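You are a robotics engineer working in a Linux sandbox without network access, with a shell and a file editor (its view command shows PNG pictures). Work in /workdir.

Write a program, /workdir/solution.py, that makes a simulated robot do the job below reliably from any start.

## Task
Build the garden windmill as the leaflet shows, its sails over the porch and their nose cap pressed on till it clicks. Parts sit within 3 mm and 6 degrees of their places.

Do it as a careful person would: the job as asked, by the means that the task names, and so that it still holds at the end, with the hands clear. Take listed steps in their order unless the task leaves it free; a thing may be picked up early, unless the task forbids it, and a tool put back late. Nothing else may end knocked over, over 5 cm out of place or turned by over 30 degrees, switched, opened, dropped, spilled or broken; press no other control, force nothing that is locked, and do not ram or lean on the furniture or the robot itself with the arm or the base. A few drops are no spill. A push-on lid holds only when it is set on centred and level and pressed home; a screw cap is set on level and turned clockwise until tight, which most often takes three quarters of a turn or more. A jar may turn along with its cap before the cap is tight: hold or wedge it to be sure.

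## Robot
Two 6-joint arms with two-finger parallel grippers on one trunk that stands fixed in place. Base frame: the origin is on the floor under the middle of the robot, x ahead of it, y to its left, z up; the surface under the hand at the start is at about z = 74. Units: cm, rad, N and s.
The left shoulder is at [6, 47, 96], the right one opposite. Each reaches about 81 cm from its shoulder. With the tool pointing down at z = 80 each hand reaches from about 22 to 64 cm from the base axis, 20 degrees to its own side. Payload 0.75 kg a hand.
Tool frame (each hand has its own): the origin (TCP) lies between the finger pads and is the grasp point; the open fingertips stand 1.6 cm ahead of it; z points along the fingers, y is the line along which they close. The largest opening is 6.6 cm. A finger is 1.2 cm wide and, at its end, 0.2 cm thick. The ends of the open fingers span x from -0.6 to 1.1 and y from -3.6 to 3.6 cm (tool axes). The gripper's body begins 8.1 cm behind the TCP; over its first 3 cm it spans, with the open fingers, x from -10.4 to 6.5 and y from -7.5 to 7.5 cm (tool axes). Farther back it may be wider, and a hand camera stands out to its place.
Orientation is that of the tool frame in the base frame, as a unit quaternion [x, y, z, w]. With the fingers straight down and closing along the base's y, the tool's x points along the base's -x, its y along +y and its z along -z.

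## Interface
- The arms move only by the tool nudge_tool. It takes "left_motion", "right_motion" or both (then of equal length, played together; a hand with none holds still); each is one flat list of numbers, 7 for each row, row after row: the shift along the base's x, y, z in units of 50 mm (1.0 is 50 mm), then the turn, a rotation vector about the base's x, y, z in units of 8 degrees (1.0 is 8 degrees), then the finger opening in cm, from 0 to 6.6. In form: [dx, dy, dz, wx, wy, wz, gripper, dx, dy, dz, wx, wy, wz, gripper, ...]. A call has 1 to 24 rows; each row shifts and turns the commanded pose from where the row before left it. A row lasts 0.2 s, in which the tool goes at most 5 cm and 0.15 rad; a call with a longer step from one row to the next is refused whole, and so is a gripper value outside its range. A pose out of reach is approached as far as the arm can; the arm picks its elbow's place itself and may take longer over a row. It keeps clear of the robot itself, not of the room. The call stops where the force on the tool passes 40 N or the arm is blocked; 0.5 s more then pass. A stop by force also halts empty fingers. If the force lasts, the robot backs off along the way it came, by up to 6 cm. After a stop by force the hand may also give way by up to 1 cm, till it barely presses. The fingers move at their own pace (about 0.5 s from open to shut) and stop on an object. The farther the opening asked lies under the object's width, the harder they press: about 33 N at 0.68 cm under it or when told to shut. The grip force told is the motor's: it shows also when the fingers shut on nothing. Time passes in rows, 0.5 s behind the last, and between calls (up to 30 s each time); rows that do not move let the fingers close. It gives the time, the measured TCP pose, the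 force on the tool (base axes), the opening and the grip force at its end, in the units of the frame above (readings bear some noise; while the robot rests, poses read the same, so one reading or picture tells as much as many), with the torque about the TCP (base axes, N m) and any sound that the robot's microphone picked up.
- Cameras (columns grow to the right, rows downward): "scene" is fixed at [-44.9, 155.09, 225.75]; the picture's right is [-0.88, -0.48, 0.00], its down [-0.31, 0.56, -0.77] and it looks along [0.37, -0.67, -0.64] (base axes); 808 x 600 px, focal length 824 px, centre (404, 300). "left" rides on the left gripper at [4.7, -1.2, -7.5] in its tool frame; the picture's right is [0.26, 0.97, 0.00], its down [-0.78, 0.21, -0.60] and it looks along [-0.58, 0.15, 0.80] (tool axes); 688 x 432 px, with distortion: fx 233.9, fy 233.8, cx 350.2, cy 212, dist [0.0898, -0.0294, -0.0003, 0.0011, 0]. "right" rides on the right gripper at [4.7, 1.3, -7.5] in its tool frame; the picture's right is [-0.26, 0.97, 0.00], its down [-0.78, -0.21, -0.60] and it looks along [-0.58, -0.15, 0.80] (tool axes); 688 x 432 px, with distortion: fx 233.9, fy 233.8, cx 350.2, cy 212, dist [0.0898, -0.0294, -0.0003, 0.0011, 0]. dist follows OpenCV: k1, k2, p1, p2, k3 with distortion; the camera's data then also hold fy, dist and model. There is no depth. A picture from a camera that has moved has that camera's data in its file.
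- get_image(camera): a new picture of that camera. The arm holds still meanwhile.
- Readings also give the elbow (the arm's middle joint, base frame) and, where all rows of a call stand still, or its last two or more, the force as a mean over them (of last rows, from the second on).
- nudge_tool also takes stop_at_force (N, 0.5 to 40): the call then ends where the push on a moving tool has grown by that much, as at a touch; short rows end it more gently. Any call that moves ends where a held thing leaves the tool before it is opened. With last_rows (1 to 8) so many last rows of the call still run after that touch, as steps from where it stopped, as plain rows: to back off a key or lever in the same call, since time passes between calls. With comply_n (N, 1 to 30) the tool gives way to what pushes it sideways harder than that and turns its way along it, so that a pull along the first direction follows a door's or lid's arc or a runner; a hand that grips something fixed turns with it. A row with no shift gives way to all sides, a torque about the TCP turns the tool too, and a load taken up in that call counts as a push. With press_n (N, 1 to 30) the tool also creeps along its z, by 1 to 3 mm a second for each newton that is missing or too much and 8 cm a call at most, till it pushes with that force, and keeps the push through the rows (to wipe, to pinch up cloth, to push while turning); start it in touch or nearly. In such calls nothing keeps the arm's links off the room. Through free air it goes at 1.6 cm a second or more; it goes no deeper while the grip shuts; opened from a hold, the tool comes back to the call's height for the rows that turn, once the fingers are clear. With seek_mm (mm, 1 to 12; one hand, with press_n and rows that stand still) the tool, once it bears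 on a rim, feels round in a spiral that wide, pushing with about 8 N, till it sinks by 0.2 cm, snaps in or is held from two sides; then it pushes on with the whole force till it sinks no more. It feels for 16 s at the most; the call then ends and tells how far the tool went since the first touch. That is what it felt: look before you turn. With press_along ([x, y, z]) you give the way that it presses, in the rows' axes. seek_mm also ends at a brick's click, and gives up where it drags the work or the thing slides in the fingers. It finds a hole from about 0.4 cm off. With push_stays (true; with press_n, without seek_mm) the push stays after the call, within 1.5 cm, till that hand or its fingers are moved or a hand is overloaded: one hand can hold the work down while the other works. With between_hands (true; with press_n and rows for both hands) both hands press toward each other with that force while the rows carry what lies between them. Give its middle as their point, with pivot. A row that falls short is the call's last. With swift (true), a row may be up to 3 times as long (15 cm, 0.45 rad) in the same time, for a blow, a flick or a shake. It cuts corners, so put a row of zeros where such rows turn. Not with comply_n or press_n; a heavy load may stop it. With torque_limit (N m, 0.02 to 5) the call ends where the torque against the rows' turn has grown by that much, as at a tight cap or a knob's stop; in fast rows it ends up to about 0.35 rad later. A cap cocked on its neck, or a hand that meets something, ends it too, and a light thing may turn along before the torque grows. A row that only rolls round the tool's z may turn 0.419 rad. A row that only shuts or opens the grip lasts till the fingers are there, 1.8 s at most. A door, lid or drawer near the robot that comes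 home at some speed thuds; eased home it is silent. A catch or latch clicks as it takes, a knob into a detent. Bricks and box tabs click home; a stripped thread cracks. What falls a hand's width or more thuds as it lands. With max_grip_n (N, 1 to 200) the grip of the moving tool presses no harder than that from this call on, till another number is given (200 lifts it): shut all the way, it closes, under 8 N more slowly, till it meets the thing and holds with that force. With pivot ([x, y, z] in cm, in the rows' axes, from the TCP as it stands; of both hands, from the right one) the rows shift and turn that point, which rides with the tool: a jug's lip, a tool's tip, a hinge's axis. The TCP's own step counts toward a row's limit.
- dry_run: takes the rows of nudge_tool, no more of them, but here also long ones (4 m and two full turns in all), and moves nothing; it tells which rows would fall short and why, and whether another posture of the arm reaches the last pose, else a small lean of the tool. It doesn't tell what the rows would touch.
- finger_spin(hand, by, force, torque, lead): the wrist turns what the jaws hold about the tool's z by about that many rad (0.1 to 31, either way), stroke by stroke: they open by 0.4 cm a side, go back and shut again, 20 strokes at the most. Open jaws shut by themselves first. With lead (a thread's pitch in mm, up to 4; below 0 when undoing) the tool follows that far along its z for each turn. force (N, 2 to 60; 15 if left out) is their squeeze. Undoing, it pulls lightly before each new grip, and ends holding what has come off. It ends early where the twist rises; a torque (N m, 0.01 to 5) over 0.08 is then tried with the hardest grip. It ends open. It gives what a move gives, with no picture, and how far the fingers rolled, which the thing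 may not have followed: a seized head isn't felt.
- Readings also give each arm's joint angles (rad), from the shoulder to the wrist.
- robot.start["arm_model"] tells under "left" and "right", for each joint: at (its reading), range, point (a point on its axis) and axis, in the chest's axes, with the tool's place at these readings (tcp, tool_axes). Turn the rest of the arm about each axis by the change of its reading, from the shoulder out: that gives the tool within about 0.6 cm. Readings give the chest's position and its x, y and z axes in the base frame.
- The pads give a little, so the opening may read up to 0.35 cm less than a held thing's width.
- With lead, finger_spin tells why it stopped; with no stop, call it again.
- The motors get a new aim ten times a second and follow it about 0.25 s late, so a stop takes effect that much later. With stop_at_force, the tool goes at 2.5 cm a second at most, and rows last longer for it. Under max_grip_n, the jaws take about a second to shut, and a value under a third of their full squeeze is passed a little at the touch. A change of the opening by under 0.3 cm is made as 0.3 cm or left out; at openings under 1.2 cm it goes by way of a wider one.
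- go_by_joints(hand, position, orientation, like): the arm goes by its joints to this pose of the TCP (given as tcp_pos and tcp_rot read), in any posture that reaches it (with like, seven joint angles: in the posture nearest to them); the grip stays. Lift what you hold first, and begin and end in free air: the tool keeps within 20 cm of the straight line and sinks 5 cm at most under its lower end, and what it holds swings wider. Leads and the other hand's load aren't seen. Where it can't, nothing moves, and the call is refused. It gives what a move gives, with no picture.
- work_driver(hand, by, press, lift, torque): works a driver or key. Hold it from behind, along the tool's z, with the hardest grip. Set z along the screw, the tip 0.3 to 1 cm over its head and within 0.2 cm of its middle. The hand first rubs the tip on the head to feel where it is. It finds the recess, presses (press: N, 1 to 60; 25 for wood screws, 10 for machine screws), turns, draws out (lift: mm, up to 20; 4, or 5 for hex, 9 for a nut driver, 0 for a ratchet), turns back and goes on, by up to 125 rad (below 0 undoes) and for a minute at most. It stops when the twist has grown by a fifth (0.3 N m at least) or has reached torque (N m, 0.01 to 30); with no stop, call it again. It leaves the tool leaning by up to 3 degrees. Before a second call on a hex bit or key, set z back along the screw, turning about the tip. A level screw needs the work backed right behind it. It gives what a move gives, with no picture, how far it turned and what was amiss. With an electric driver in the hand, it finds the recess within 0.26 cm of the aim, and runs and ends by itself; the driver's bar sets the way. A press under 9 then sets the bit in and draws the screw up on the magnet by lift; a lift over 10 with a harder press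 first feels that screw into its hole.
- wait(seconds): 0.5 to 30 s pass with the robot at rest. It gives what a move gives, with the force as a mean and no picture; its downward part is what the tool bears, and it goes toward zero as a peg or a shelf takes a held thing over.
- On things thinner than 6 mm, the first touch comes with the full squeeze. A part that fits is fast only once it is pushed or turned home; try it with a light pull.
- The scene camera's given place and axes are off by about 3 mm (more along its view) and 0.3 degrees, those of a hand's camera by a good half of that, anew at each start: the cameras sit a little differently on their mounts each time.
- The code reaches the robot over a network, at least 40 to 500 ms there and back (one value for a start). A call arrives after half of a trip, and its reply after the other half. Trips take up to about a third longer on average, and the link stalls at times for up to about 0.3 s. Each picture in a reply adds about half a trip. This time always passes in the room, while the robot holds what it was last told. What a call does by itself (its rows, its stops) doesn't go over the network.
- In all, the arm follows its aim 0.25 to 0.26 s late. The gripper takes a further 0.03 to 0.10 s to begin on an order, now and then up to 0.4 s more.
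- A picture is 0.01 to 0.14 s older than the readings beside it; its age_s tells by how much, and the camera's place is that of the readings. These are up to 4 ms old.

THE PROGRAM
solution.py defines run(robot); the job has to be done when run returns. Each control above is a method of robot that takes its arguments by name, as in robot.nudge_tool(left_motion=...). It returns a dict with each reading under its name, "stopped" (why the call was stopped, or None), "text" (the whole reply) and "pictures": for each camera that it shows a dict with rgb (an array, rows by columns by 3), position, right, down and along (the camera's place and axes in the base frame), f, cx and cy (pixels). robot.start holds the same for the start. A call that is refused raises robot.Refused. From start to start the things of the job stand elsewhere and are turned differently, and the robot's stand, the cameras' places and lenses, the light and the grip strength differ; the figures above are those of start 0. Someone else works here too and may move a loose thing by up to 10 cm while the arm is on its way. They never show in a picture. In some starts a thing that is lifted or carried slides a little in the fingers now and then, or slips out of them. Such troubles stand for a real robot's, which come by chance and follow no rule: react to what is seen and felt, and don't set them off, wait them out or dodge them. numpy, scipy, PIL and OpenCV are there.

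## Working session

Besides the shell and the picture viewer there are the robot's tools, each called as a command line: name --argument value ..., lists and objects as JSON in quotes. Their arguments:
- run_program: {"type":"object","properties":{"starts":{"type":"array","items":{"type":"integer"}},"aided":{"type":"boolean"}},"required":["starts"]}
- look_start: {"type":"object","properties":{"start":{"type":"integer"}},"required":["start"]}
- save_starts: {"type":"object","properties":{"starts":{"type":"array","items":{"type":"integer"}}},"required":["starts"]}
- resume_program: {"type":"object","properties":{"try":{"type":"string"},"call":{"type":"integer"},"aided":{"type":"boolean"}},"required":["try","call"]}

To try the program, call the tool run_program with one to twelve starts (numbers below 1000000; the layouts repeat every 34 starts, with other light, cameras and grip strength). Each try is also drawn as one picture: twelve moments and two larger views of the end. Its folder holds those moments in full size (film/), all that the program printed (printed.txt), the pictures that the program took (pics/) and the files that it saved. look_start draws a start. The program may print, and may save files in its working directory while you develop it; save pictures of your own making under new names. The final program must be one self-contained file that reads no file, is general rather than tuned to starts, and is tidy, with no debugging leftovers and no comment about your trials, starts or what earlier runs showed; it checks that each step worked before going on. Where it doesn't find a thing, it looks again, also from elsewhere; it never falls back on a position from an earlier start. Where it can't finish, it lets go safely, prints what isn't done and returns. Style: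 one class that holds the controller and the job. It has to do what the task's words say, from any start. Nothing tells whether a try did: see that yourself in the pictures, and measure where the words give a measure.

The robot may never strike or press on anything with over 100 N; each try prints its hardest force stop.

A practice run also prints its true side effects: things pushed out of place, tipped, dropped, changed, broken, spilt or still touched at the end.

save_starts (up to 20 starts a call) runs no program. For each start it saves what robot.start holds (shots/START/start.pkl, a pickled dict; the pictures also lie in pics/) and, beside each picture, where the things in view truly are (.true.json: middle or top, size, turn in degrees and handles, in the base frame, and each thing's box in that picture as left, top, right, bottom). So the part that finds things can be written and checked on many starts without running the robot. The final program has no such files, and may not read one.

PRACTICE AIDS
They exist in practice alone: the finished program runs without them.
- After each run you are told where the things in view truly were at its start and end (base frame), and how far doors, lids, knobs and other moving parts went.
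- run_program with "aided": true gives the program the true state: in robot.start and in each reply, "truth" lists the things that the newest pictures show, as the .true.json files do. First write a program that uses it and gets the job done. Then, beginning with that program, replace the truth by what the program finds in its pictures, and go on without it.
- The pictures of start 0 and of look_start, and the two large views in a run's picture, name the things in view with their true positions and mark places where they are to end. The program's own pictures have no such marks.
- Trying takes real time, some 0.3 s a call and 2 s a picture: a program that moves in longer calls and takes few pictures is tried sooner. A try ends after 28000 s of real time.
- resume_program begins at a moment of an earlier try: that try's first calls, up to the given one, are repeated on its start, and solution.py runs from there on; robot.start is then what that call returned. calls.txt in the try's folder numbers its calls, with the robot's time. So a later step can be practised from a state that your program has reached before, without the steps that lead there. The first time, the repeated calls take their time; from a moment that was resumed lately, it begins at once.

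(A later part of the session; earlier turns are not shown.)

```bash
cd /workdir && cat src/f_motion.py src/g_plan.py
```

```text
    # ------------------------------------------------------------ moving

    def note(self, reply):
        """Takes in the readings of a reply; the TCP's place refines the rounded joint angles."""
        for hand, arm in self.arms.items():
            joints = np.delete(reply[f"{hand}_joint angles"], 2) * JOINT_SIGNS[hand]
            tcp = place_of(joint_frames(joints)[-1])
            rest = reply[f"{hand}_tcp_pos"] - place_of(SHOULDERS[hand]) - tcp
            self.set_joints(hand, joints + np.linalg.pinv(joint_motion(joints, move(*tcp))[:3]) @ rest)
            arm.width = reply[f"{hand}_grip_width"]
            self.snapped |= arm.load == "nose" and any(sound in reply["text"] for sound in ("snap", "click"))
        return reply

    def aims(self, hand, joints, ways):
        arm = self.arms[hand]
        return aims_for(joints, ways, arm.push + (0, 0, self.parts[arm.load].model.weight if arm.load else 0, 0, 0, 0))

    def drive(self, **aims):
        """Sends the aims of one arm's joints, or of both arms', as rows."""
        tracks = {hand: np.vstack([self.arms[hand].aim, rows]) for hand, rows in aims.items()}
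        cuts = np.ceil(np.max([strides(track, 4.5, 0.14) for track in tracks.values()], axis=0) + 1e-9)
        times = np.cumsum(np.r_[0, np.repeat(1 / cuts, cuts.astype(int))])
        for first in range(0, len(times) - 1, 24):
            orders = {}
            for hand, track in tracks.items():
                track = resample(track, np.arange(len(track)), times[first:first + 25])
                shifts, turns = tool_steps(track)
                self.arms[hand].aim = track[-1]
                rows = np.c_[shifts / 5, turns / (8 * DEG), np.full(len(shifts), self.arms[hand].opening)]
                orders[f"{hand}_motion"] = rows.ravel().tolist()
            reply = self.note(self.robot.nudge_tool(**orders))
            if reply["stopped"] or any("out of reach" in key for key in reply):
                for hand in aims:
                    self.arms[hand].aim, self.arms[hand].in_step = self.arms[hand].joints, False
                raise RuntimeError(f"the move was cut short ({reply['stopped'] or 'out of reach'})")
        return reply

    def set_aim(self, hand, aim):
        """Sets the aims of the joints exactly, or by rows where the robot declines that."""
        pose, arm = SHOULDERS[hand] @ joint_frames(aim)[-1], self.arms[hand]
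        try:
            reply = self.note(self.robot.go_by_joints(
                hand=hand, position=place_of(pose).tolist(), orientation=Rotation.from_matrix(pose[:3, :3]).as_quat().tolist(),
                like=np.insert(aim * JOINT_SIGNS[hand], 2, 0).tolist()))
        except self.robot.Refused as why:
            self.trace("refused", why)
            return self.drive(**{hand: [aim]})
        arm.aim, arm.in_step = (arm.joints, False) if reply["stopped"] else (aim, True)
        if reply["stopped"]:
            raise RuntimeError(f"the move was cut short ({reply['stopped']})")
        return reply

    def set_jaws(self, hand, opening):
        arm = self.arms[hand]
        if opening != arm.opening:
            arm.opening = opening
            self.drive(**{hand: [arm.aim]})

    def posture(self, hand, tool):
        joints = self.joints_for(hand, tool)
        if np.min(joint_room(joints)) < -0.1:
            raise RuntimeError("a pose is out of reach")
        return joints

    def follow(self, hand, postures, pace):
        """Goes through these postures at so many cm a row, starting and ending gently."""
        arm = self.arms[hand]
        if not arm.in_step:
            self.set_aim(hand, self.aims(hand, arm.joints, 0))
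        track = np.vstack([arm.joints, postures])
        marks = np.cumsum(np.r_[0, strides(track, pace, 0.13) + 1e-9])
        speeds = np.ones(int(marks[-1]) + 2)
        speeds[[0, -1]] = 0.5
        track = resample(track, marks, np.cumsum(np.r_[0, speeds]) * marks[-1] / speeds.sum())
        ways = np.clip(np.diff(track, axis=0) / 0.0005, -1, 1)
        arm.parked = False
        return self.drive(**{hand: self.aims(hand, track, np.vstack([0.8 * ways[0], ways]))})

    def glide(self, hand, tool, pace=1.0):
        """Takes the tool straight to this pose."""
        start = self.tool(hand) @ PAD
        way = start @ twist(np.linspace(0, untwist(inv(start) @ tool @ PAD), 13)[1:]) @ inv(PAD)
        return self.follow(hand, self.posture(hand, way), pace)

    def edge_to(self, hand, joints, straight=False):
        """A short, exact move. To go straight after a turn of direction, it first takes up the friction."""
        start = self.arms[hand].joints
        ways = np.clip((joints - start) / 0.001, -1, 1)
        if straight:
            self.set_aim(hand, self.aims(hand, start, 0.7 * ways))
        return self.set_aim(hand, self.aims(hand, joints, ways))

    def poise(self, hand, tool, back):
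        """Brings the tool exactly to a pose in free air, every joint coming from the side that `back` lies on."""
        goal = self.posture(hand, tool)
        away = self.posture(hand, shifted(tool, back)) - goal
        self.edge_to(hand, goal + np.copysign(np.maximum(np.abs(away), RUN_UP), away))
        self.edge_to(hand, goal)

    # ------------------------------------------------------------ planning

    def obstacles(self, but=()):
        return [(part.model.bulk, self.pose_of(name)) for name, part in self.parts.items() if name not in but]

    def arm_balls(self, hand, postures, balls, told=False):
        """Centres, for each posture, and radii of the forearm's balls and of these, which ride with the tool.

        They are where they are believed to be, or where the robot's own readings tell.
        """
        arm = self.arms[hand]
        base, frames = (SHOULDERS[hand], joint_frames(postures)) if told else (arm.base, joint_frames(postures + arm.offsets))
        centres = [apply(base @ frames[j], some[:, :3]) for j, some in ((3, FOREARM_BALLS), (5, balls))]
        return np.concatenate(centres, -2), np.r_[FOREARM_BALLS[:, 3], balls[:, 3]]

    def clearance(self, hand, postures, balls, obstacles, alone=False):
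        """For each posture, how near the arm comes to the obstacles, the table, the robot's base or the other arm."""
        centres, radii = self.arm_balls(hand, postures, balls)
        gap = np.min([gaps(centres, radii, obstacles), (centres[..., Z] - radii).min(1) - TABLE,
                      gaps(*self.arm_balls(hand, postures, balls, True), [(PLATFORM, np.eye(4))])], axis=0)
        other = self.arms[OTHER[hand]]
        theirs = self.arm_balls(OTHER[hand], other.joints, np.vstack([HAND_BALLS, finger_balls(other.width)]))
        for centre, size in () if alone else zip(*theirs):
            near = length(centres[:, -1] - centre) < 35
            gap[near] = np.minimum(gap[near], (length(centres[near] - centre) - radii).min(1) - size - 0.5)
        return gap

    def body(self, hand):
        """The balls that stand for a hand and what it holds."""
        arm = self.arms[hand]
        if not arm.load:
            return hand_balls(max(arm.width, arm.opening))
        return np.vstack([hand_balls(arm.width), load_balls(self.parts[arm.load].model, self.hold(hand))])

    def hold(self, hand):
        """The pose of the held part in the tool's axes."""
        return self.arms[hand].mount @ self.parts[self.arms[hand].load].pose

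    def route(self, hand, goal):
        """Postures that lead to the goal well clear of everything; ways grow from both ends till two of them meet."""
        arm = self.arms[hand]
        balls, obstacles, ends = self.body(hand), self.obstacles([arm.load]), np.array([arm.joints, goal])
        places, least = place_of(self.tool(hand, ends)), self.clearance(hand, ends, balls, obstacles)

        def clear(start, end):
            track = np.linspace(start, end, int(strides(np.linspace(start, end, 9), 1, 0.07).sum()) + 2)
            away = np.maximum(length(place_of(self.tool(hand, track))[:, None] - places), length(track[:, None] - ends) / 0.1)
            needed = np.minimum(1.8, (least - 0.3 + away / (4 + attempt / 8)).min(1))
            return all((self.clearance(hand, track[some], balls, obstacles) > needed[some]).all()
                       for some in (np.s_[::-6], np.s_[:]))

        ways = [[end[None]] for end in ends]
        for attempt in range(600):
            ours, theirs = ways[attempt % 2], ways[1 - attempt % 2]
            way, daring = ours[self.random.integers(len(ours)) * (attempt > 8)], min(attempt // 9, 3)
            if attempt:
                tool, (rise, back, fold) = self.tool(hand, way[-1]), self.random.random(3)
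                shift = UP * (16 * rise ** 2 if daring else 2.5 * attempt + 1)
                shift += daring * (self.random.normal(size=3) * (2, 2, 1) - 4 * back * tool[:3, Z])
                stop = np.clip(self.joints_for(hand, shifted(tool, shift)), JOINT_LOW, JOINT_HIGH)
                way = np.vstack([way, stop + (PARKED - stop) * fold ** 4 * (daring > 0)])
                if not clear(*way[-2:]):
                    continue
                ours.append(way)
            for other in sorted(theirs, key=lambda other: length(other[-1] - way[-1]))[:5]:
                if clear(way[-1], other[-1]):
                    stops = np.vstack([way, other[::-1]])[::-1 if attempt % 2 else 1]
                    return resample(stops, np.arange(len(stops)), np.arange(8 * len(stops) - 7) / 8)
        raise RuntimeError("there is no clear way")

    def travel(self, hand, goal, pace=3.5):
        self.follow(hand, self.route(hand, goal), pace)

    def park(self, hand):
        if not self.arms[hand].parked:
            self.travel(hand, PARKED)
            self.arms[hand].parked = True

    def viewpoints(self, hand, point, distance):
        """Clear postures in which the hand's camera has this point just beyond the fingertips."""
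        heading, pitch, roll = np.mgrid[0:360:20, -20:90:20, -150:151:75].reshape(3, -1) * DEG
        tools = spin(Z, heading) @ spin(Y, np.pi - pitch) @ spin(Z, roll)
        target = self.arms[hand].mount @ spin(X, 20 * DEG) @ move(z=distance)
        postures = self.joints_for(hand, shifted(tools, point - place_of(tools @ target)))
        postures = postures[joint_room(postures) > 0.1]
        return postures[self.clearance(hand, postures, hand_balls(WIDEST), self.obstacles()) > 2.5]

    def vantage(self, hand, point, names, but=()):
        """The clear posture from which the hand's camera tells best where these parts are around a point, if any."""
        postures = np.vstack([self.viewpoints(hand, point, distance) for distance in (14, 19, 26)])
        cameras, other = self.camera(hand, postures), self.arms[OTHER[hand]]
        sights = place_of(cameras) - point
        centres, radii = self.arm_balls(OTHER[hand], other.joints, HAND_BALLS)
        lines = point + np.linspace(0, 1, 12)[:, None, None, None] * sights[:, None]
        usable = (length(lines - centres) > radii + 1).all((0, 2)) & (unit(sights)[:, Z] > 0.25)
        for eye in but:
            usable &= unit(sights) @ unit(eye - point) < 0.85
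        best = Bag(doubt=np.inf, posture=None)
        for k in self.random.permutation(np.flatnonzero(usable))[:40]:
            view, doubt = Bag(**{**vars(self.arms[hand].view), "pose": cameras[k], "jaws": self.jaws(cameras[k])}), 0
            for name in names:
                pose = self.pose_of(name)
                motion = visible_edges(view, self.scene_of(view, name)).motion @ adjoint(inv(pose) @ move(*point))
                doubt += np.trace(inv(0.1 * motion.T @ motion + np.diag(np.repeat([0.3, 0.05], 3) ** -2))[:3, :3])
            doubt *= 1 + 0.2 * np.abs(postures[k] - self.arms[hand].joints).max()
            if doubt < best.doubt:
                best = Bag(doubt=doubt, posture=postures[k])
        return best.posture

    def strain(self, hand, tools, out, spare):
        """The cost of holding these tool poses and of leaving them by `out`.

        It is infinite beyond the joints' range, and where the arm hasn't so much reach to spare.
        """
        stations = np.array([tools, shifted(tools, out), drawn_back(tools, out, STAND_OFF)])
        room = joint_room(self.joints_for(hand, stations)).min(0)
        left = REACH - length(place_of(stations @ inv(LINKS[5]) - self.arms[hand].base)).max(0)
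        return np.where((room > 0.02) & (left > spare), 1.5 * (np.exp(-np.abs(room) / 0.15) + np.exp(-np.abs(left))), np.inf)

    def station(self, name, poses, out=LIFT * UP, costs=0, obstacles=None, spare=0):
        """Poses at which a part may be taken or left, with the cost of each hand's grips at each."""
        thing = MODELS[name]
        tools = poses[:, None] @ np.array([grip.pose for grip in thing.grips])
        table = np.array([self.strain(hand, tools, out, spare) for hand in HANDS]) + np.reshape(costs, (-1, 1))
        table += [grip.cost / 2 for grip in thing.grips]
        return Bag(thing=thing, poses=poses, out=out, tools=tools, table=table, tested=np.zeros(table.shape, bool),
                   obstacles=self.obstacles(self.pile(name)) if obstacles is None else obstacles)

    def source(self, name, skew=0):
        """The station where a part lies, to be gripped askew by this angle; after failures, chance has a say in the grip."""
        station = self.station(name, self.pose_of(name) @ MODELS[name].likes @ spin(Z, skew))
        station.table += self.random.random((2, 1, len(station.thing.grips))) * 0.5 * self.failures.count(name)
        return station

    def goal(self, name, seats, costs=0):
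        station = self.station(name, np.array([self.seat_pose(seat) for seat in seats]),
                               self.entry(seats[0])[:3, Z] * (seats[0].rim + 2), costs)
        station.seats = seats
        return station

    def has_room(self, station, side, number, grip):
        """Whether the open hand can come to a grip at a station and leave it; if not, that grip is struck."""
        tool, hand, thing = station.tools[number, grip], HANDS[side], station.thing
        if not station.tested[side, number, grip]:
            same = np.abs(station.tools - tool).max((2, 3)) < 0.01
            station.tested[side, same] = True
            tools = drawn_back(tool, station.out, np.array([0, 0.4, 1])[:, None] * STAND_OFF)
            if self.clearance(hand, self.joints_for(hand, tools), hand_balls(thing.grips[grip].opening),
                              station.obstacles + [(thing.bulk, station.poses[number])], True).min() < 0.1:
                station.table[side, same] = np.inf
        return np.isfinite(station.table[side, number, grip])

    def choose(self, *stations):
        """The first leg of the cheapest way to carry a part from station to station, or None."""
        while True:
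            legs, rest = [], 0
            for here, there in list(zip(stations, stations[1:]))[::-1]:
                arriving = there.table + np.reshape(rest, (-1, 1))
                leaving = here.table + arriving.min(1, keepdims=True)
                legs, rest = [(here, there, leaving, arriving)] + legs, leaving.min((0, 2))
            if np.isinf(rest.min()):
                return None
            number, stops = rest.argmin(), []
            for here, there, leaving, arriving in legs:
                side, grip = divmod(leaving[:, number].argmin(), leaving.shape[2])
                stops.append((here, side, number, grip))
                number = arriving[side, :, grip].argmin()
                stops.append((there, side, number, grip))
            if all(self.has_room(*stop) for stop in stops):
                (here, side, start, grip), (_, _, end, _) = stops[:2]
                return Bag(cost=rest.min(), hand=HANDS[side], grip=here.thing.grips[grip], start=start, end=end)

    def free_spots(self, name, keep_off=()):
        """The station of the places where a part may wait: its holder, or clear spots of the table."""
        if name in HOLDERS:
            slots = [SEATS[other] for other in RAILINGS if name in RAILINGS and not self.mounted(other)]
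            return self.goal(name, [HOLDERS[name]] + slots)
        poses = standing(self.random.uniform((22, -55, -np.pi), (64, 55, np.pi), (2500, 3)))
        balls = load_balls(MODELS[name], np.eye(4))
        balls = balls[np.unique((balls[:, :2] / 1.5).round(), axis=0, return_index=True)[1]]
        centres = apply(poses, balls[:, :3] * (1, 1, 0))
        gap = gaps(centres, balls[:, 3], self.obstacles([name]) + [(YARD, pose) for pose in (self.pose_of("foot"), *keep_off)], 5)
        clear = np.flatnonzero((gap > 1.8) & self.on_table(centres, 2).all(1))[:300]
        if not len(clear):
            raise RuntimeError(f"there is no room for the {name}")
        return self.goal(name, [spot_at(pose) for pose in poses[clear]],
                         2 * np.exp(-gap[clear] / 2) + 0.01 * length(place_of(poses[clear] - self.pose_of(name))))

    def backing(self, roof, obstacles, spare=0):
        """For each hand, the grip with which the other one can hold the cap against it, or None."""
        plans = []
        for side in range(2):
            station = self.station("cap", roof[None], obstacles=obstacles, spare=spare)
            station.table[side] = np.inf
            plans.append(self.choose(station, station))
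        return plans

    def toil(self, foot, sources, spare, limit=np.inf, moved=()):
        """How awkward the building is with the foot within `spare` of this pose; the count ends past the limit."""
        poses, total = dict(foot=foot), 0
        for name in STEPS:
            poses[name] = poses[SEATS[name].on] @ SEATS[name].pose
        fixtures = self.obstacles(poses)
        for name, source in sources.items():
            seat, mill = SEATS[name], [(MODELS[other].bulk, poses[other]) for other in list(poses)[:STEPS.index(name) + 1]]
            goal = self.station(name, poses[name][None], (poses[name] @ seat.lead)[:3, Z] * (seat.rim + 2), 0, fixtures + mill, spare)
            for side, plan in enumerate(self.backing(poses["roof"], fixtures + mill, spare) if name == "nose" else ()):
                goal.table[side] += plan.cost if plan else np.inf
            nearer = spare * unit(place_of(source.poses[0] - foot))
            source = Bag(**{**vars(source), "table": source.table.copy(), "tested": source.tested & False,
                            "obstacles": fixtures + [(bulk, shifted(pose, nearer)) for bulk, pose in mill]})
            direct = self.choose(goal if name in moved else source, goal)
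            plan = direct or name not in ("shaft", "finial") and self.choose(goal, goal)
            total += plan.cost if plan else np.inf
            if plan and not direct:
                walled_in = np.isfinite(sources[name].table).any() and not self.choose(source, source)
                total += DETOUR * (8 if walled_in else 1)
            if total >= limit:
                break
        return total

    def site(self):
        """The best place to build: the stances that lead the foot there, and the parts that lie in its way."""
        here = stance_of(self.pose_of("foot"))
        sources = {name: self.source(name) for name in sorted(STEPS, key=lambda name: len(MODELS[name].grips))}
        names = FIXTURES + [name for name in STEPS if not self.parts[name].seat]
        outlines = [apply(self.pose_of(name), MODELS[name].bulk.points) * (1, 1, 0) for name in names]
        outlines = [some[np.unique(some.round(), axis=0, return_index=True)[1]] for some in outlines]
        first, points = np.cumsum([0] + [len(some) for some in outlines[:-1]]), np.vstack(outlines)

        def room(stances):
            x, y, _ = np.abs(apply(inv(standing(stances)), points)).T
            return np.minimum.reduceat(np.maximum(x, y).min(1), first) - 7.5

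        needed = np.minimum(room(here[None]) - 0.2, [4 if name == "finial" else 1.5 for name in names])
        best = Bag(cost=self.toil(standing(here), sources, 1.2), legs=[], way=[], blockers=[])
        moves = stance_change(here, np.mgrid[30:50:3, -28:18:3, -np.pi:np.pi:20 * DEG].reshape(3, -1).T)
        efforts = 4 + 0.1 * length(moves * (1, 1, 5))
        for effort, change in sorted(zip(efforts, moves.tolist())):
            there, options = here + change, []
            if effort + 4 > best.cost or not self.on_table(there[None], 9):
                continue
            crowding = np.minimum.reduceat(length(points[:, :2] - there[:2]), first) < 12
            for legs in ([there], [np.r_[there[:2], here[2]], there], [np.r_[here[:2], there[2]], there]):
                way = resample([here, *legs], np.linspace(0, 1, len(legs) + 1), np.linspace(0, 1, 25))
                blockers = [name for name, hit, near in zip(names, room(way) < needed, crowding)
                            if hit or near and name in STEPS[2:]]
                if not set(blockers) & set(FIXTURES):
                    options.append(Bag(cost=effort + 0.3 * len(legs) + DETOUR * len(blockers), legs=legs,
                                       way=standing(way), blockers=blockers))
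            option = min(options, key=lambda option: option.cost, default=best)
            if option.cost + 4 < best.cost:
                option.cost += self.toil(standing(there), sources, 2.5, best.cost - option.cost, option.blockers)
                best = min(best, option, key=lambda option: option.cost)
        return best
```

```bash
cd /workdir && sed -n 1,260p src/h_job.py
```

```text
    # ------------------------------------------------------------ finding parts

    def survey(self):
        """Pictures of the whole table from both hands; after the first time, from other places."""
        views = []
        for x, y, heading, pitch in OUTLOOKS + self.random.uniform((-5, 0, -25, -8), (0, 4, 25, 0)) * bool(self.parts or self.failures):
            for hand, side in zip(HANDS, (1, -1)):
                tools = upright(x, side * y, np.array([106, 115]), side * heading * DEG) @ spin(Y, np.pi - pitch * DEG)
                postures = solve_joints(inv(SHOULDERS[hand]) @ tools)
                usable = (joint_room(postures) > 0) & (self.clearance(hand, postures, hand_balls(WIDEST), self.obstacles()) > 2)
                if usable.any():
                    self.travel(hand, postures[usable.argmax()])
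                    views.append(self.snap(hand))
        return views

    def take_stock(self):
        views = self.survey()
        self.anchor_cameras(views)
        for name in SEARCH_ORDER:
            found = self.discover(views, name, self.on_table)
            if name != "leaflet" and (not found or found.merit < SURE):
                self.unsure.append(name)
        self.learn_from(views, [name for name in self.parts if name != "leaflet"])
        for name in self.parts.keys() & LOOKALIKES:
            self.face_right_way(views, name)

    def nearer_hand(self, point):
        """The hand nearer to a point, after the other one has made room."""
        hand = HANDS[int(point[Y] < 0)]
        self.park(OTHER[hand])
        return hand

    def look_around(self, point, axis=UP, distance=28):
        """Pictures of a place, taken as nearly as may be along an axis, each with the camera turned another way."""
        hand = self.nearer_hand(point)
        postures = self.viewpoints(hand, point, distance)
        cameras = self.camera(hand, postures)
        sights = unit(place_of(cameras) - point)
        merits = np.abs(sights @ axis) * (sights[:, Z] > 0.4)
        for _ in range(min(3, len(postures))):
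            best = merits.argmax()
            self.travel(hand, postures[best])
            yield self.snap(hand)
            merits = np.minimum(merits, 0.6 * length(cameras[:, :3, X] - cameras[best, :3, X]))

    def make_out_front(self, name):
        """Looks at the ends of a nearly symmetric part till it is clear which way it faces."""
        pose, views = self.pose_of(name), []
        for view in self.look_around(apply(pose, [MODELS[name].middle])[0], pose[:3, Y], 15 + MODELS[name].radius):
            views.append(view)
            self.observe(view, name, upset=self.upset_of(name)[name])
            self.face_right_way(views, name)
            if not self.reversible[name]:
                return
        self.reversible[name] = False

    def review(self, name):
        """Looks at a part from several sides; gives whether it is still there."""
        point, eyes, score = apply(self.pose_of(name), [MODELS[name].middle])[0], [], 0
        hand = self.nearer_hand(point)
        while len(eyes) < 3 and abs(score) < 2 and (posture := self.vantage(hand, point, [name], eyes)) is not None:
            self.travel(hand, posture)
            view = self.look(hand, **self.upset_of(name))
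            eyes.append(place_of(view.pose))
            score += 1 if name in view.found else -1
        self.trace("review", name, score)
        return score > 0

    def find(self, name):
        """Looks for a part where it should be, then round that place, then all over the table."""
        if name in self.parts:
            if self.review(name):
                return
            base = self.chain(name)[-1]
            name = base if base != name and not self.review(base) else name
            last = np.r_[place_of(self.pose_of(name))[:2], TABLE]
            self.unsure += [other for other in self.pile(name)[1:] if not self.parts[other].seat]
            if self.discover(list(self.look_around(last)), name, lambda points: self.on_table(points) & (length(points - last) < 25)):
                return
        if not self.discover(self.survey(), name, self.on_table):
            raise RuntimeError(f"the {name} is nowhere to be seen")

    # ------------------------------------------------------------ handling parts

    def holds(self, hand):
        arm = self.arms[hand]
        return arm.load and arm.width > arm.grip.width - 0.35

    def check_load(self, hand):
        """Sees how the part lies in the fingers now, also through the other hand's camera if that stands by.

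        Gives the parts that were seen.
        """
        name, pad = self.arms[hand].load, inv(self.hold(hand)) @ PAD
        self.loosen(name, (0.01, 0.003, 0.01, 0.003 / self.arms[hand].grip.width, 0.005, 0.001), pad)
        if not self.holds(hand):
            raise RuntimeError(f"the {name} has left the hand")
        return {seen for eye in (hand, OTHER[hand]) if not self.arms[eye].parked
                for seen in self.look(eye, **{name: (SLIP, pad)}).found}

    def reach_for(self, name, hand, grip):
        """Brings the open jaws round a part, looking at it on the way."""
        arm, upsets = self.arms[hand], self.upset_of(name)
        self.travel(hand, self.posture(hand, drawn_back(self.pose_of(name) @ grip.pose, UP, STAND_OFF)))
        for base, (spread, axes) in upsets.items():
            self.loosen(base, np.multiply(spread, 0.1), axes)
        if name not in self.look(hand, **upsets).found:
            raise RuntimeError(f"the {name} is not where it was")
        arm.grip, arm.opening = grip, grip.opening
        self.glide(hand, drawn_back(self.pose_of(name) @ grip.pose, UP, 1.0))
        self.edge_to(hand, self.posture(hand, self.pose_of(name) @ grip.pose))
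        self.look(hand)
        self.trace("at grip", untwist(inv(self.pose_of(name) @ grip.pose @ PAD) @ self.tool(hand) @ PAD))

    def shut(self, name, hand):
        """Shuts the jaws and checks by their opening that they have met the part."""
        arm = self.arms[hand]
        self.set_jaws(hand, 0)
        if not -0.35 < arm.width - arm.grip.width < 0.2 + 3 * abs(arm.grip.skew):
            raise RuntimeError(f"the jaws missed the {name}")

    def take(self, name, hand, grip):
        """Grips a part, which the jaws centre and square up between them."""
        arm, part = self.arms[hand], self.parts[name]
        self.reach_for(name, hand, grip)
        arm.origin = spot_at(part.pose)
        if part.seat:
            arm.origin = Bag(**{**vars(part.seat), "pose": inv(self.pose_of(part.on)) @ part.pose})
        self.shut(name, hand)
        base = part.on
        self.pass_to(name, hand)
        if base in FIXTURES + SAILS:
            self.loosen(base, (0.1, 0.1, 0.005, 0.001, 0.001, 0.015))
        if grip.skew:
            part.pose = part.pose @ spin(Z, grip.skew - np.copysign(cocking(grip, arm.width), grip.skew))
            self.loosen(name, JOLT)
            return self.check_load(hand)
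        pad = grip.pose @ PAD
        self.loosen(name, (0.03, 0.2, 0.03, 0.05, 0.01, 0.05), pad)
        motion = np.zeros((6, len(self.doubt)))
        motion[:, self.slots[name]] = adjoint(inv(pad))
        motion[:, self.slots[hand, "mount"]] = adjoint(inv(part.pose @ pad))
        self.pin(motion, untwist(inv(PAD) @ self.hold(hand) @ pad), (9, 0.04, 9, 0.005 + 0.03 / grip.width, 9, 0.008))

    def over_seat(self, hand, seat, offset):
        """The tool's pose that holds its part so far off a seat, in the axes of its entry."""
        return shifted(self.seat_pose(seat), self.entry(seat)[:3, :3] @ offset) @ inv(self.hold(hand))

    def watch(self, hand, seat):
        """Brings the other hand's camera to where it sees the held part meet its seat."""
        posture = self.vantage(OTHER[hand], place_of(self.entry(seat)), [self.arms[hand].load, seat.on])
        if posture is not None:
            self.travel(OTHER[hand], posture)
            if not self.check_load(hand) & set(self.chain(seat.on)):
                self.unsure.append(seat.on)
                raise RuntimeError(f"the {seat.on} is not where it was")

    def hover(self, hand, seat, spot, trim):
        """Holds the part still at a spot off the seat, and learns by how much the aim has to be trimmed for that."""
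        name = self.arms[hand].load
        for _ in range(4):
            if spot[Z] > seat.rim:
                self.poise(hand, self.over_seat(hand, seat, spot + trim), 0.5 * self.entry(seat)[:3, Z])
            else:
                self.edge_to(hand, self.posture(hand, self.over_seat(hand, seat, spot + trim)))
            trim -= 0.5 * np.clip(self.off_seat(name, seat)[:3] - spot, -0.3, 0.3) * (spot[Z] > seat.rim)
            self.check_load(hand)
            off = self.off_seat(name, seat)
            self.trace("hover", spot, off, trim)
            if (np.abs(off - np.r_[spot, 0, 0, 0]) < np.add(seat.play, (0.03, 0.03, 0.13, 0.02, 0.02, 0.01))).all():
                return

    def lower(self, hand, seat, spot, trim):
        """Feels toward the seat in short steps, which press only lightly, till the part stops or its base gives way."""
        name, start, stalls = self.arms[hand].load, self.entry(seat), 0
        off = self.off_seat(name, seat)
        while stalls < 2 and off[Z] > (0.08 if seat.yields else -0.6):
            aside = spot[:2] if off[Z] > min(seat.rim, 1.2) - 0.25 else off[:2]
            offset = np.r_[aside, off[Z] - (0.25 if seat.yields else 0.35) - 0.15 * stalls]
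            self.edge_to(hand, self.posture(hand, self.over_seat(hand, seat, offset + trim)))
            if seat.yields and self.off_seat(name, seat)[Z] < seat.rim - 0.15:
                for base in self.chain(seat.on):
                    self.loosen(base, (0.015, 0.015, 0.04, 0.01, 0.01, 0.005))
                self.check_load(hand)
            before, off = off, self.off_seat(name, seat)
            stalls = stalls + 1 if before[Z] - off[Z] < 0.1 else 0
            self.trace("lower", off, place_of(inv(start) @ self.entry(seat)))
            if place_of(inv(start) @ self.entry(seat))[Z] < -0.3:
                break
        return off

    def insert(self, hand, seat):
        """Offers the held part to its seat, each time where the opening most likely is, till it is in."""
        name, trim = self.arms[hand].load, np.zeros(3)
        height = min(self.off_seat(name, seat)[Z] + 0.3, seat.rim + 0.25)
        guesses = self.random.normal(size=(500, 2)) * self.random.choice([0.05, 0.1, 0.16], (500, 1))
        guesses[0] = 0
        weights = np.ones(len(guesses))
        for attempt in range(14):
            if seat.on and attempt in (2, 8):
                self.watch(hand, seat)
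            spot = np.r_[guesses[(fits_in(guesses[:, None] - guesses, 0.03) @ weights).argmax() * (attempt > 2)], height]
            self.hover(hand, seat, spot, trim)
            off = self.lower(hand, seat, spot, trim)
            if off[Z] <= -0.6 and seat.on:
                break
            if off[Z] < (0.45 if name == "nose" or not seat.on else 0.25):
                return
            weights *= 1 - 0.8 * fits_in(guesses - off[:2], 0.02)
            height = min(off[Z] + 0.4, seat.rim + 0.25)
            self.settle()
            self.edge_to(hand, self.posture(hand, self.over_seat(hand, seat, np.r_[off[:2], height] + trim)), True)
        self.unsure.append(seat.on or name)
        raise RuntimeError(f"the {name} does not go in")

    def press_home(self, hand):
        """Presses the nose on till it clicks, while the other hand holds the cap against it."""
        other, along = OTHER[hand], -self.entry(SEATS["nose"])[:3, Z]
        plan = self.backing(self.pose_of("roof"), self.obstacles())[HANDS.index(hand)]
        if not plan:
            raise RuntimeError("no hand can hold the cap")
        self.reach_for("roof", other, plan.grip)
        self.shut("roof", other)
        homes, trims = {side: self.tool(side) for side in HANDS}, dict.fromkeys(HANDS, 0)
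        force, rise = 0.0, 2.0
        for turn in range(60):
            gone = {side: place_of(self.tool(side) - homes[side]) for side in HANDS}
            sunk = (gone[hand] - gone[other]) @ along
            self.trace("press", force, sunk, gone[hand] @ self.pose_of("roof")[:3, :3], gone[other] @ self.pose_of("roof")[:3, :3])
            if rise < 0 and force == 0:
                break
            steady = max(length(gone[other]), length(gone[hand] - sunk * along)) < 0.3
            force, aims = max(0.0, force + rise * (steady or rise < 0)), {}
            for side, sign in ((hand, 1), (other, -1)):
                self.arms[side].push[:3] = sign * force * along
                due = self.posture(side, shifted(homes[side], along * sunk * (sign > 0)))
                miss = due - self.arms[side].joints
                trims[side] += 0.5 * (miss - np.clip(miss, -0.002, 0.002))
                aims[side] = [self.aims(side, due, 0) + trims[side]]
            reply = self.drive(**aims)
            if self.snapped or turn > 35 or max(length(reply[f"{side}_wrist_force"]) for side in HANDS) > 34:
                rise = -6.0
        self.let_go(other, UP)

    def let_go(self, hand, out):
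        arm = self.arms[hand]
        if arm.load:
            self.pass_to(arm.load, None)
        arm.push[:] = 0
        self.set_aim(hand, self.aims(hand, arm.joints, 0))
        self.set_jaws(hand, arm.grip.opening)
        self.glide(hand, drawn_back(self.tool(hand), out, STAND_OFF))
        self.set_jaws(hand, WIDEST)
        arm.grip = None

    def confirm(self, hand, name, seat):
        """Sees whether a part that has been let go sits in its seat."""
        self.settle()
        self.enter(name, self.seat_pose(seat), np.add(seat.play, (0.07, 0.07, 0.12, 0.02, 0.02, 0.02)), seat.on, seat.lead)
```

```bash
cd /workdir && sed -n 261,460p src/h_job.py; cat dev/debug.py dev/full.py dev/mk.sh dev/lib.py dev/ed.py dev/at.sh dev/tr.sh
```

```text
        found = name in self.look(hand, **{name: (JOLT, seat.lead)}).found
        if not self.arms[OTHER[hand]].parked:
            found |= name in self.look(OTHER[hand]).found
        self.trace("left", name, found, self.off_seat(name, seat))
        if not (found and self.sits(name, seat) or self.review(name) and self.sits(name, seat)):
            raise RuntimeError(f"the {name} does not sit right")
        self.parts[name].seat = seat if seat.on else None

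    def sits(self, name, seat):
        off = self.off_seat(name, seat)
        if seat is SEATS["nose"]:
            return self.snapped
        return not seat.on or length(off[:3]) < 0.25 and length(off[3:5 if name == "finial" else 6]) < 5 * DEG

    def deliver(self, hand, seat):
        """Takes the held part into a seat and leaves it there."""
        name = self.arms[hand].load
        if not self.entered(name, seat):
            out = self.entry(SEATS[name])[:3, Z] if self.entered(name, SEATS[name]) else UP
            self.glide(hand, shifted(self.tool(hand), LIFT * out), 0.7)
            self.park(OTHER[hand])
            self.check_load(hand)
            self.trace("held", self.arms[hand].width, untwist(inv(PAD) @ self.hold(hand) @ self.arms[hand].grip.pose @ PAD))
            self.travel(hand, self.posture(hand, self.over_seat(hand, seat, (seat.rim + 2) * UP)), 2.5)
            if seat.on not in self.check_load(hand) - {"shaft"} | {None}:
                self.watch(hand, seat)
            self.glide(hand, self.over_seat(hand, seat, (seat.rim + 1) * UP))
        self.insert(hand, seat)
        if seat is SEATS["nose"] and not self.snapped:
            self.press_home(hand)
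        self.let_go(hand, self.entry(seat)[:3, Z])
        self.confirm(hand, name, seat)

    def carry(self, name, stations):
        """Takes a part on the first leg of a way through these stations; gives whether there is such a way."""
        for skew in np.array([0] if stations[0].seats[0].on else [0, 12, -12, 22, -22, 32, -32]) * DEG:
            plan = self.choose(self.source(name, skew), *stations)
            if plan:
                grip, seat = plan.grip, stations[0].seats[plan.end]
                self.trace("plan", name, "to", seat.on, "skew", skew, plan.hand, plan.cost, grip.width, grip.pose[Z, X])
                if skew:
                    grip = Bag(pose=spin(Z, skew) @ grip.pose, width=grip.width, skew=skew, opening=WIDEST)
                self.park(OTHER[plan.hand])
                if not self.entered(name, seat):
                    self.relabel(name, MODELS[name].likes[plan.start])
                self.unsure.append(name)
                self.take(name, plan.hand, grip)
                self.deliver(plan.hand, seat)
                self.unsure.remove(name)
                return True
        return False

    def set_aside(self, name, keep_off=()):
        """Takes a part, and first what lies on it, to a place where it is out of the way."""
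        for top in self.pile(name)[::-1]:
            if not self.carry(top, [self.free_spots(top, keep_off)]):
                raise RuntimeError(f"no hand can take the {top} away")

    def advance(self, name):
        """Takes a part to its seat or, where no grip allows that, to a place from which one does."""
        for top in self.pile(name)[1:]:
            self.set_aside(top)
        goal = self.goal(name, [SEATS[name]])
        for side, plan in enumerate(self.backing(self.pose_of("roof"), self.obstacles()) if name == "nose" else ()):
            goal.table[side] += plan.cost if plan else np.inf
        if not any(self.carry(name, [self.free_spots(name) for _ in range(relays)] + [goal]) for relays in range(3)):
            raise RuntimeError(f"no hand can take the {name} to its place")

    def slide_foot(self, there):
        """Drags the foot by its peg toward a stance, as far as one grip allows. It is too heavy to lift."""
        here = stance_of(self.pose_of("foot"))
        change = stance_change(here, there)
        change /= max(1, np.ceil(abs(change[2]) / 0.7))
        change[2] += np.clip(0.3 * change[2], -0.15, 0.15)
        station = self.station("foot", standing(here + np.linspace(0, change, int(length(change * SCRAPE) / 1.2) + 2)))
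        while True:
            counts = np.isfinite(station.table).cumprod(1).sum(1)
            costs = np.where(np.isfinite(station.table), station.table, 0).max(1) - counts
            side, number = divmod(costs.argmin(), costs.shape[1])
            if counts[side, number] < 2:
                raise RuntimeError("no hand can slide the foot")
            if all(self.has_room(station, side, k, number) for k in range(counts[side, number])):
                break
        hand, grip = HANDS[side], station.thing.grips[number]
        self.park(OTHER[hand])
        self.unsure.append("foot")
        self.reach_for("foot", hand, grip)
        self.shut("foot", hand)
        self.arms[hand].push[[0, 1, 5]] = DRAG * unit(change * SCRAPE) * SCRAPE
        self.follow(hand, self.posture(hand, station.tools[1:counts[side, number], number]), 1.2)
        stance = stance_of(self.tool(hand) @ inv(grip.pose))
        stance[2] -= np.copysign(cocking(grip, self.arms[hand].width), change[2])
        self.trace("slide", here, change, stance_change(here, stance), self.arms[hand].width, untwist(inv(standing(stance)) @ self.tool(hand) @ inv(grip.pose))[2:])
        self.enter("foot", standing(stance), NUDGE)
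        self.let_go(hand, UP)
        if "foot" not in self.look(hand, **self.upset_of("foot")).found:
            raise RuntimeError("the foot is not where it was left")
        self.trace("slid", stance_change(here, stance_of(self.pose_of("foot"))))
        self.unsure.remove("foot")

    def place_foot(self):
        """Slides the foot to where the hands can reach all seats, after clearing its way."""
        for slack in (1.2, 1.2, 0.6, 0.3):
            site = self.site()
            self.trace("site", stance_of(self.pose_of("foot")), site.legs, site.blockers, site.cost)
            if not site.legs:
                break
            for name in sorted(site.blockers, key=lambda name: len(self.pile(name))):
                self.set_aside(name, site.way[::3])
            for leg in np.repeat(site.legs, 8, axis=0):
                if length(stance_change(stance_of(self.pose_of("foot")), leg) * SCRAPE) > slack:
                    self.slide_foot(leg)
        self.sited = True

    # ------------------------------------------------------------ the whole job

    def free_hands(self):
        """Puts back what the hands hold and takes them away from whatever they touch."""
        for hand, arm in sorted(self.arms.items(), key=lambda item: bool(item[1].load)):
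            if self.holds(hand) and arm.origin and not (arm.load == "nose" and self.entered("nose", SEATS["nose"])):
                origin, arm.origin = arm.origin, None
                self.deliver(hand, origin)
            elif arm.grip:
                self.let_go(hand, -self.tool(hand)[:3, Z])

    def inspect(self):
        """Looks the mill over from both sides, and takes a closer look at each loose fitting that isn't seen."""
        point, seen = place_of(self.pose_of("deck")), set()
        for hand in HANDS:
            self.park(OTHER[hand])
            posture = self.vantage(hand, point, [name for name in FITTINGS if name not in seen])
            if posture is not None:
                self.travel(hand, posture)
                seen.update(self.look(hand).found)
        self.trace("unseen", set(STEPS) - seen)
        for name in FITTINGS:
            if name not in seen:
                self.find(name)

    def steps_left(self):
        """What is still to be mounted, in the leaflet's order; of the railings, the farthest from the rack come first."""
        left = [name for name in STEPS if not self.mounted(name)]
        if left and left[0] in RAILINGS:
            rack = place_of(self.pose_of("rack"))
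            left.sort(key=lambda name: -length(place_of(self.seat_pose(SEATS[name])) - rack) if name in RAILINGS else 0)
        return left

    def build(self):
        """Works through the steps; after trouble it frees the hands, finds the parts again and goes on."""
        step, inspected = "survey", False
        while self.failures.count(step) < PATIENCE:
            try:
                self.free_hands()
                if self.outline is None:
                    self.take_stock()
                elif self.unsure:
                    self.find(self.unsure[0])
                    self.unsure.pop(0)
                elif any(self.reversible.values()):
                    self.make_out_front(max(self.reversible, key=self.reversible.get))
                elif not self.sited:
                    step = "foot"
                    self.place_foot()
                elif self.snapped and not self.mounted("nose"):
                    self.seat("nose", SEATS["nose"])
                elif self.steps_left():
                    step, inspected = self.steps_left()[0], False
                    self.advance(step)
                elif not inspected:
                    self.inspect()
                    inspected = True
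                else:
                    break
            except (RuntimeError, self.robot.Refused) as trouble:
                print(f"Trouble with the {step}: {trouble}.")
                self.failures.append(step)
        self.leave()

    def leave(self):
        """Lets go, takes the hands clear and tells how far the job has got."""
        for _ in range(3):
            try:
                self.free_hands()
                for hand in HANDS:
                    self.park(hand)
                break
            except (RuntimeError, self.robot.Refused) as trouble:
                print(f"Trouble in taking the hands clear: {trouble}.")
        left = self.steps_left()
        print(f"Not done: {', '.join(left)}." if left else "The windmill is built and its nose cap has clicked.")


def run(robot):
    Windmill(robot).build()

# ---- dev harness
import pickle, time, os, traceback
np.set_printoptions(precision=2, suppress=True, linewidth=220)
class Counted:
    def __init__(s, r, n=0): s.r, s.n, s.start, s.Refused, s.last = r, n, r.start, r.Refused, r.start
    truth = (); watch = ()
    def __getattr__(s, k):
        def f(**kw):
            s.n += 1
            out = getattr(s.r, k)(**kw)
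            if k != 'get_image': s.last = out
            elif 'truth' in out: s.truth = out['truth']
            for l in out['text'].split('\n'):
                if k != 'get_image' and not l.startswith(('time', 'left_', 'right_', 'chest', 'left joints', 'right joints', 'stops so far')): log('NOTE', l[:160])
            return out
        return f
LOG = open('log.txt', 'w'); R = None
def log(*a):
    print(R.n if R else 0, *[('%.2f' % x if isinstance(x, float) else x) for x in a], file=LOG, flush=True)
Windmill.trace = lambda s, *a: (a[0] != 'cand' or R.n > 40) and log(*a)
_look, _snap = Windmill.look, Windmill.snap
def look(w, hand, *a, **k):
    v = _look(w, hand, *a, **k); v.pose = w.camera(hand)
    pts = [(n, visible_edges(v, w.scene_of(v, n)).pixels.astype(np.float32), f.quality) for n, f in v.fits.items() if f]
    pickle.dump(dict(pts=pts, pose=v.pose, f=v.f, centre=v.centre, light=v.light, hand=hand, arm=Bag(**{**vars(w.arms[hand]),'view':None}), free=cv2.imencode('.png', v.free)[1],
                     parts={n: w.pose_of(n) for n in w.parts}), open('v%04d.pkl' % R.n, 'wb'))
    log('  look', hand, ' '.join('%s:%d' % (n[:3] + n[8:], f.quality * 100) for n, f in v.fits.items() if f))
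    for n in R.watch:
        if n in w.parts and R.truth:
            m = w.parts[n].model; c = apply(w.pose_of(n), [(m.low + m.high) / 2])[0]; t = min(R.truth, key=lambda t: length(t['centre'] - c))
            if length(t['centre'] - c) < 2.5: log('    true', t['name'][-8:], t['centre'], t['yaw'], t['tilt'], t['foot_top_z'], 'err', c - t['centre'])
    return v
def snap(w, hand):
    v = _snap(w, hand); cv2.imwrite('v%04d.jpg' % R.n, v.rgb[..., ::-1], [cv2.IMWRITE_JPEG_QUALITY, 95, cv2.IMWRITE_JPEG_SAMPLING_FACTOR, cv2.IMWRITE_JPEG_SAMPLING_FACTOR_444]); return v
Windmill.look, Windmill.snap = look, snap
_edge = Windmill.edge_to; EDGE = open('edge.txt', 'w')
def edge(w, hand, joints, *a):
    arm = w.arms[hand]; start, before = arm.joints.copy(), arm.aim.copy(); out = _edge(w, hand, joints, *a)
    print(R.n, hand, (arm.load or 'none').split()[0], traceback.extract_stack()[-2].name, *['%.5f' % x for x in np.r_[start, joints, arm.joints, before, arm.aim, R.last[hand + '_wrist_force'], R.last[hand + '_moment']]], file=EDGE, flush=True); return out
Windmill.edge_to = edge
_drive = Windmill.drive; PUSH = open('push.txt', 'w')
def drive(w, **aims):
    try: return _drive(w, **aims)
    finally:
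        for h in aims:
            a = w.arms[h]
            if a.push.any(): print(R.n, h, *['%.4f' % x for x in np.r_[a.joints, np.array(aims[h])[-1], a.push, R.last[h + '_wrist_force'], R.last[h + '_moment']]], file=PUSH, flush=True)
Windmill.drive = drive
def save(w, tag):
    d = {k: v for k, v in vars(w).items() if k != 'robot' and not callable(v)}
    d['parts'] = {n: Bag(**{**vars(p), 'model': None, 'seat': p.seat and next((('SEATS', k) for k in SEATS if SEATS[k] is p.seat), 'HOLDERS')}) for n, p in w.parts.items()}
    pickle.dump((R.n, d), open('state%04d.pkl' % R.n, 'wb')); log('=====', tag, 'cpu', round(time.process_time()))
def begin(robot, resume=None):
    global R
    R = Counted(robot)
    if not resume or 'arm_model' in robot.start and robot.start.get('time', 1) == 0: return Windmill(R)
    if isinstance(resume, list):
        def miss(f):
            arms = pickle.load(open(f, 'rb'))[1]['arms']
            if 'left_tcp_pos' in robot.start: return sum(length(place_of(SHOULDERS[h] @ joint_frames(arms[h].joints)[-1]) - robot.start[h + '_tcp_pos']) for h in HANDS)
            return sum(length(place_of(SHOULDERS[h] @ joint_frames(arms[h].joints)[-1] @ arms[h].told_mount) - p['position']) for h, p in robot.start['pictures'].items() if h in HANDS)
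        resume = min(['/workdir/runs/%s_start%s/state%04d.pkl' % (*r.split('_')[:2], int(r.split('_')[2])) for r in resume], key=miss)
    R.which = int(resume.split('_start')[1].split('/')[0])
    w = Windmill.__new__(Windmill); R.n, d = pickle.load(open(resume, 'rb')); vars(w).update(d); w.robot = R
    w.failures = getattr(w, 'failures', [])
    for a in w.arms.values(): a.push = np.resize(a.push, 6)
    for n, p in w.parts.items():
        if hasattr(p, 'seated'): p.seat = 'SEATS' if p.seated else 'HOLDERS' if p.on in FIXTURES else None; del p.seated
        p.model, p.seat = MODELS[n], p.seat and (SEATS[p.seat[1]] if isinstance(p.seat, tuple) else globals()[p.seat][n])
    return w

_advance = Windmill.advance
def advance(w, n): save(w, n); return _advance(w, n)
Windmill.advance = advance
_place = Windmill.place_foot
def place(w): save(w, 'site'); return _place(w)
Windmill.place_foot = place
import builtins
def print(*a, **k):
    if 'file' not in k: log('TROUBLE' if 'Trouble' in a[0] else 'NOTE', *a, [f.name for f in traceback.extract_tb(__import__('sys').exc_info()[2])][2:])
    if 'file' in k or 'Trouble' not in a[0]: builtins.print(*a, **k)
def run(robot):
    w = begin(robot)
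    try: w.build()
    except Exception as e: log('FAIL', e, traceback.format_exc()[-900:])
    save(w, 'end')
#!/bin/sh
# mk.sh [extra files]: solution.py = src + extras
cd /workdir && cat src/*.py "$@" > solution.py && python -c "import ast;ast.parse(open('/workdir/solution.py').read())"
import os
os.environ.setdefault('OPENBLAS_NUM_THREADS','1')
import glob,pickle,time,sys,json
exec(compile(''.join(open(f).read() for f in sorted(glob.glob('/workdir/src/*.py'))),'/workdir/tmp/all.py','exec'))
open('/workdir/tmp/all.py','w').write(''.join(open(f).read() for f in sorted(glob.glob('/workdir/src/*.py'))))
np.set_printoptions(precision=2,suppress=True,linewidth=200)
def sdir(s): return glob.glob(f'/workdir/runs/01[567]_start{s}')[0]
def sheet(ims,cols,size,name='/workdir/tmp/a.png'):
    out=[]
    for im in ims:
        s=min(size[0]/im.shape[1],size[1]/im.shape[0]); im=cv2.resize(im,None,fx=s,fy=s,interpolation=cv2.INTER_AREA)
        out.append(cv2.copyMakeBorder(im,0,max(0,size[1]-im.shape[0]),0,max(0,size[0]-im.shape[1]),0)[:size[1],:size[0]])
    while len(out)%cols: out.append(np.zeros_like(out[0]))
    cv2.imwrite(name,np.vstack([np.hstack(out[i:i+cols]) for i in range(0,len(out),cols)]))
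def draw(rgb,pts,box=None,scale=2,label=''):
    """pts: list of (pixels, weights)"""
    if box is None: box=np.array([0,0,rgb.shape[1],rgb.shape[0]])
    box=np.array(box)
    im=cv2.resize(rgb[box[1]:box[3],box[0]:box[2],::-1],None,fx=scale,fy=scale,interpolation=cv2.INTER_CUBIC)
    for uv,w in pts:
        for i,p in enumerate((uv-box[:2]+.5)*scale-.5):
            cv2.circle(im,tuple(int(round(v*16)) for v in p),16,(255,255,0) if w is None or w[i]>0.25 else (255,0,255),-1,cv2.LINE_AA,4)
    cv2.putText(im,label,(4,18),0,.6,(0,255,0),2)
    return im
TRUE={'windmill foot':'foot','porch':'porch','stage deck':'deck','white railing':'railing','large thatched storey':'large','medium thatched storey':'medium','small thatched storey':'small','green cap floor':'floor','windshaft':'shaft','cap roof':'roof','cream sail pair':'cream','red sail pair':'red','red finial':'finial','yellow nose cap':'nose','nose cap':'nose'}
class Fake:
    def __init__(s,n):
        s.start=pickle.load(open(f'/workdir/shots/{n}/start.pkl','rb')); s.k={'left':0,'right':0}; s.n=n; s.truth={}
    def get_image(s,camera):
        r=pickle.load(open(f'{sdir(s.n)}/{camera}{s.k[camera]}.pkl','rb')); s.k[camera]+=1
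        for t in r['truth']:
            s.truth[TRUE.get(t['name'],t['name'])]=upright(*t['centre'][:2],t['foot_top_z'][0],t['yaw']*DEG)
            if t['name'] not in TRUE: s.other=t
        return r
def overlay(w,v,scale=2,box=None,label='',names=None):
    pts=[]; v.pose=w.camera(v.hand,v.joints)
    for n in names or w.parts:
        e=visible_edges(v,w.scene_of(v,n))
        if len(e.pixels)>3: pts.append((e.pixels,edge_strength(v,e,1).max(1)))
    return draw(v.rgb,pts,box,scale,label)
def state(run,call=None):
    d='/workdir/runs/'+run.replace('_','_start'); f=d+'/state%04d.pkl'%call if call else sorted(glob.glob(d+'/state*.pkl'))[-1]
    w=Windmill.__new__(Windmill); n,d=pickle.load(open(f,'rb')); vars(w).update(d)
    w.failures = getattr(w, 'failures', [])
    for a in w.arms.values(): a.push = np.resize(a.push, 6)
    for n, p in w.parts.items():
        if hasattr(p, 'seated'): p.seat = 'SEATS' if p.seated else 'HOLDERS' if p.on in FIXTURES else None; del p.seated
        p.model, p.seat = MODELS[n], p.seat and (SEATS[p.seat[1]] if isinstance(p.seat, tuple) else globals()[p.seat][n])
    return w
def why(w,st,show=10):
    names=[next((n for n,m in MODELS.items() if m.bulk is o[0]),'?') for o in st.obstacles]
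    for i in np.argsort(st.table.ravel())[:show]:
        h,k,g=np.unravel_index(i,st.table.shape); G=st.thing.grips[g]; hand=HANDS[h]
        if np.isinf(st.table[h,k,g]): break
        Q=w.joints_for(hand,drawn_back(st.tools[k,g],st.out,np.array([0,.4,1])[:,None]*STAND_OFF))
        c={n:w.clearance(hand,Q,hand_balls(G.opening),o,True).min() for n,o in [('-',[]),('self',[(st.thing.bulk,st.poses[k])])]+[(n,[o]) for n,o in zip(names,st.obstacles)]}
        n=min(c,key=c.get); print(hand,k,'w',G.width,'tilt',round(np.arcsin(G.pose[Z,X])/DEG),'cost %.2f'%st.table[h,k,g],n,round(c[n],2),Q[0])
import re
def sub(f,old,new,count=1):
    p='/workdir/src/'+f+'.py' if '/' not in f else f; s=open(p).read()
    assert old in s, (f,old[:70])
    open(p,'w').write(s.replace(old,new) if count==0 else s.replace(old,new,count))
def put(f,new,after=None):
    """replace (or insert after `after`) each def in `new`"""
    p='/workdir/src/'+f+'.py'; s=open(p).read()
    ind=re.match(r'\n*( *)',new).group(1)
    def span(name):
        m=re.search(r'^(%s@\w+\n)?%sdef %s\(.*?(?=^%s\S|^\S|\Z)'%(ind,ind,name,ind),s,re.S|re.M)
        return m and m.span()
    for m in re.finditer(r'^(?:%s@\w+\n)?%sdef (\w+)\(.*?(?=^%s\S|\Z)'%(ind,ind,ind),new,re.S|re.M):
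        name=m.group(1); body=m.group(0).rstrip()+('\n\n' if ind else '\n\n\n'); sp=span(name)
        if sp: s=s[:sp[0]]+body+s[sp[1]:]
        else:
            e=span(after)[1] if after else len(s); s=s[:e]+body+s[e:]
        after=name
    open(p,'w').write(s)
def drop(f,name,ind='    '):
    p='/workdir/src/'+f+'.py'; s=open(p).read()
    m=re.search(r'^(%s@\w+\n)?%sdef %s\(.*?(?=^%s\S|^\S|\Z)'%(ind,ind,name,ind),s,re.S|re.M)
    open(p,'w').write(s[:m.start()]+s[m.end():])
#!/bin/sh
# at.sh RUN_START from to [grep -v pattern]
awk -v a=$2 -v b=$3 '$1+0>=a && $1+0<=b' /workdir/runs/$(echo $1 | sed 's/_/_start/')/log.txt | grep -v "stops so far" | grep -Ev "${4:-^\$}" | sed -E 's/  +/ /g; s/\[ /[/g; s/ \]/]/g' | cut -c1-${W:-150}
#!/bin/sh
# tr.sh RUN [starts]: troubles
r=$1; shift; for d in /workdir/runs/${r}_start${1:-*}; do echo "## ${d##*_start}"; grep -E "TROUBLE|FAIL|Error" $d/log.txt | sed -E "s/TROUBLE Trouble with the //; s/\['.*'([a-z_<>]+)', '([a-z_]+)', '([a-z_]+)'\]/\1>\2>\3/" | awk '{k=$0; sub(/^[0-9]+ /,"",k); if(k==p){printf " %s",$1}else{printf "%s%s",(NR>1?"\n":""),substr($0,1,170)}; p=k} END{if(NR)print ""}'; done
```

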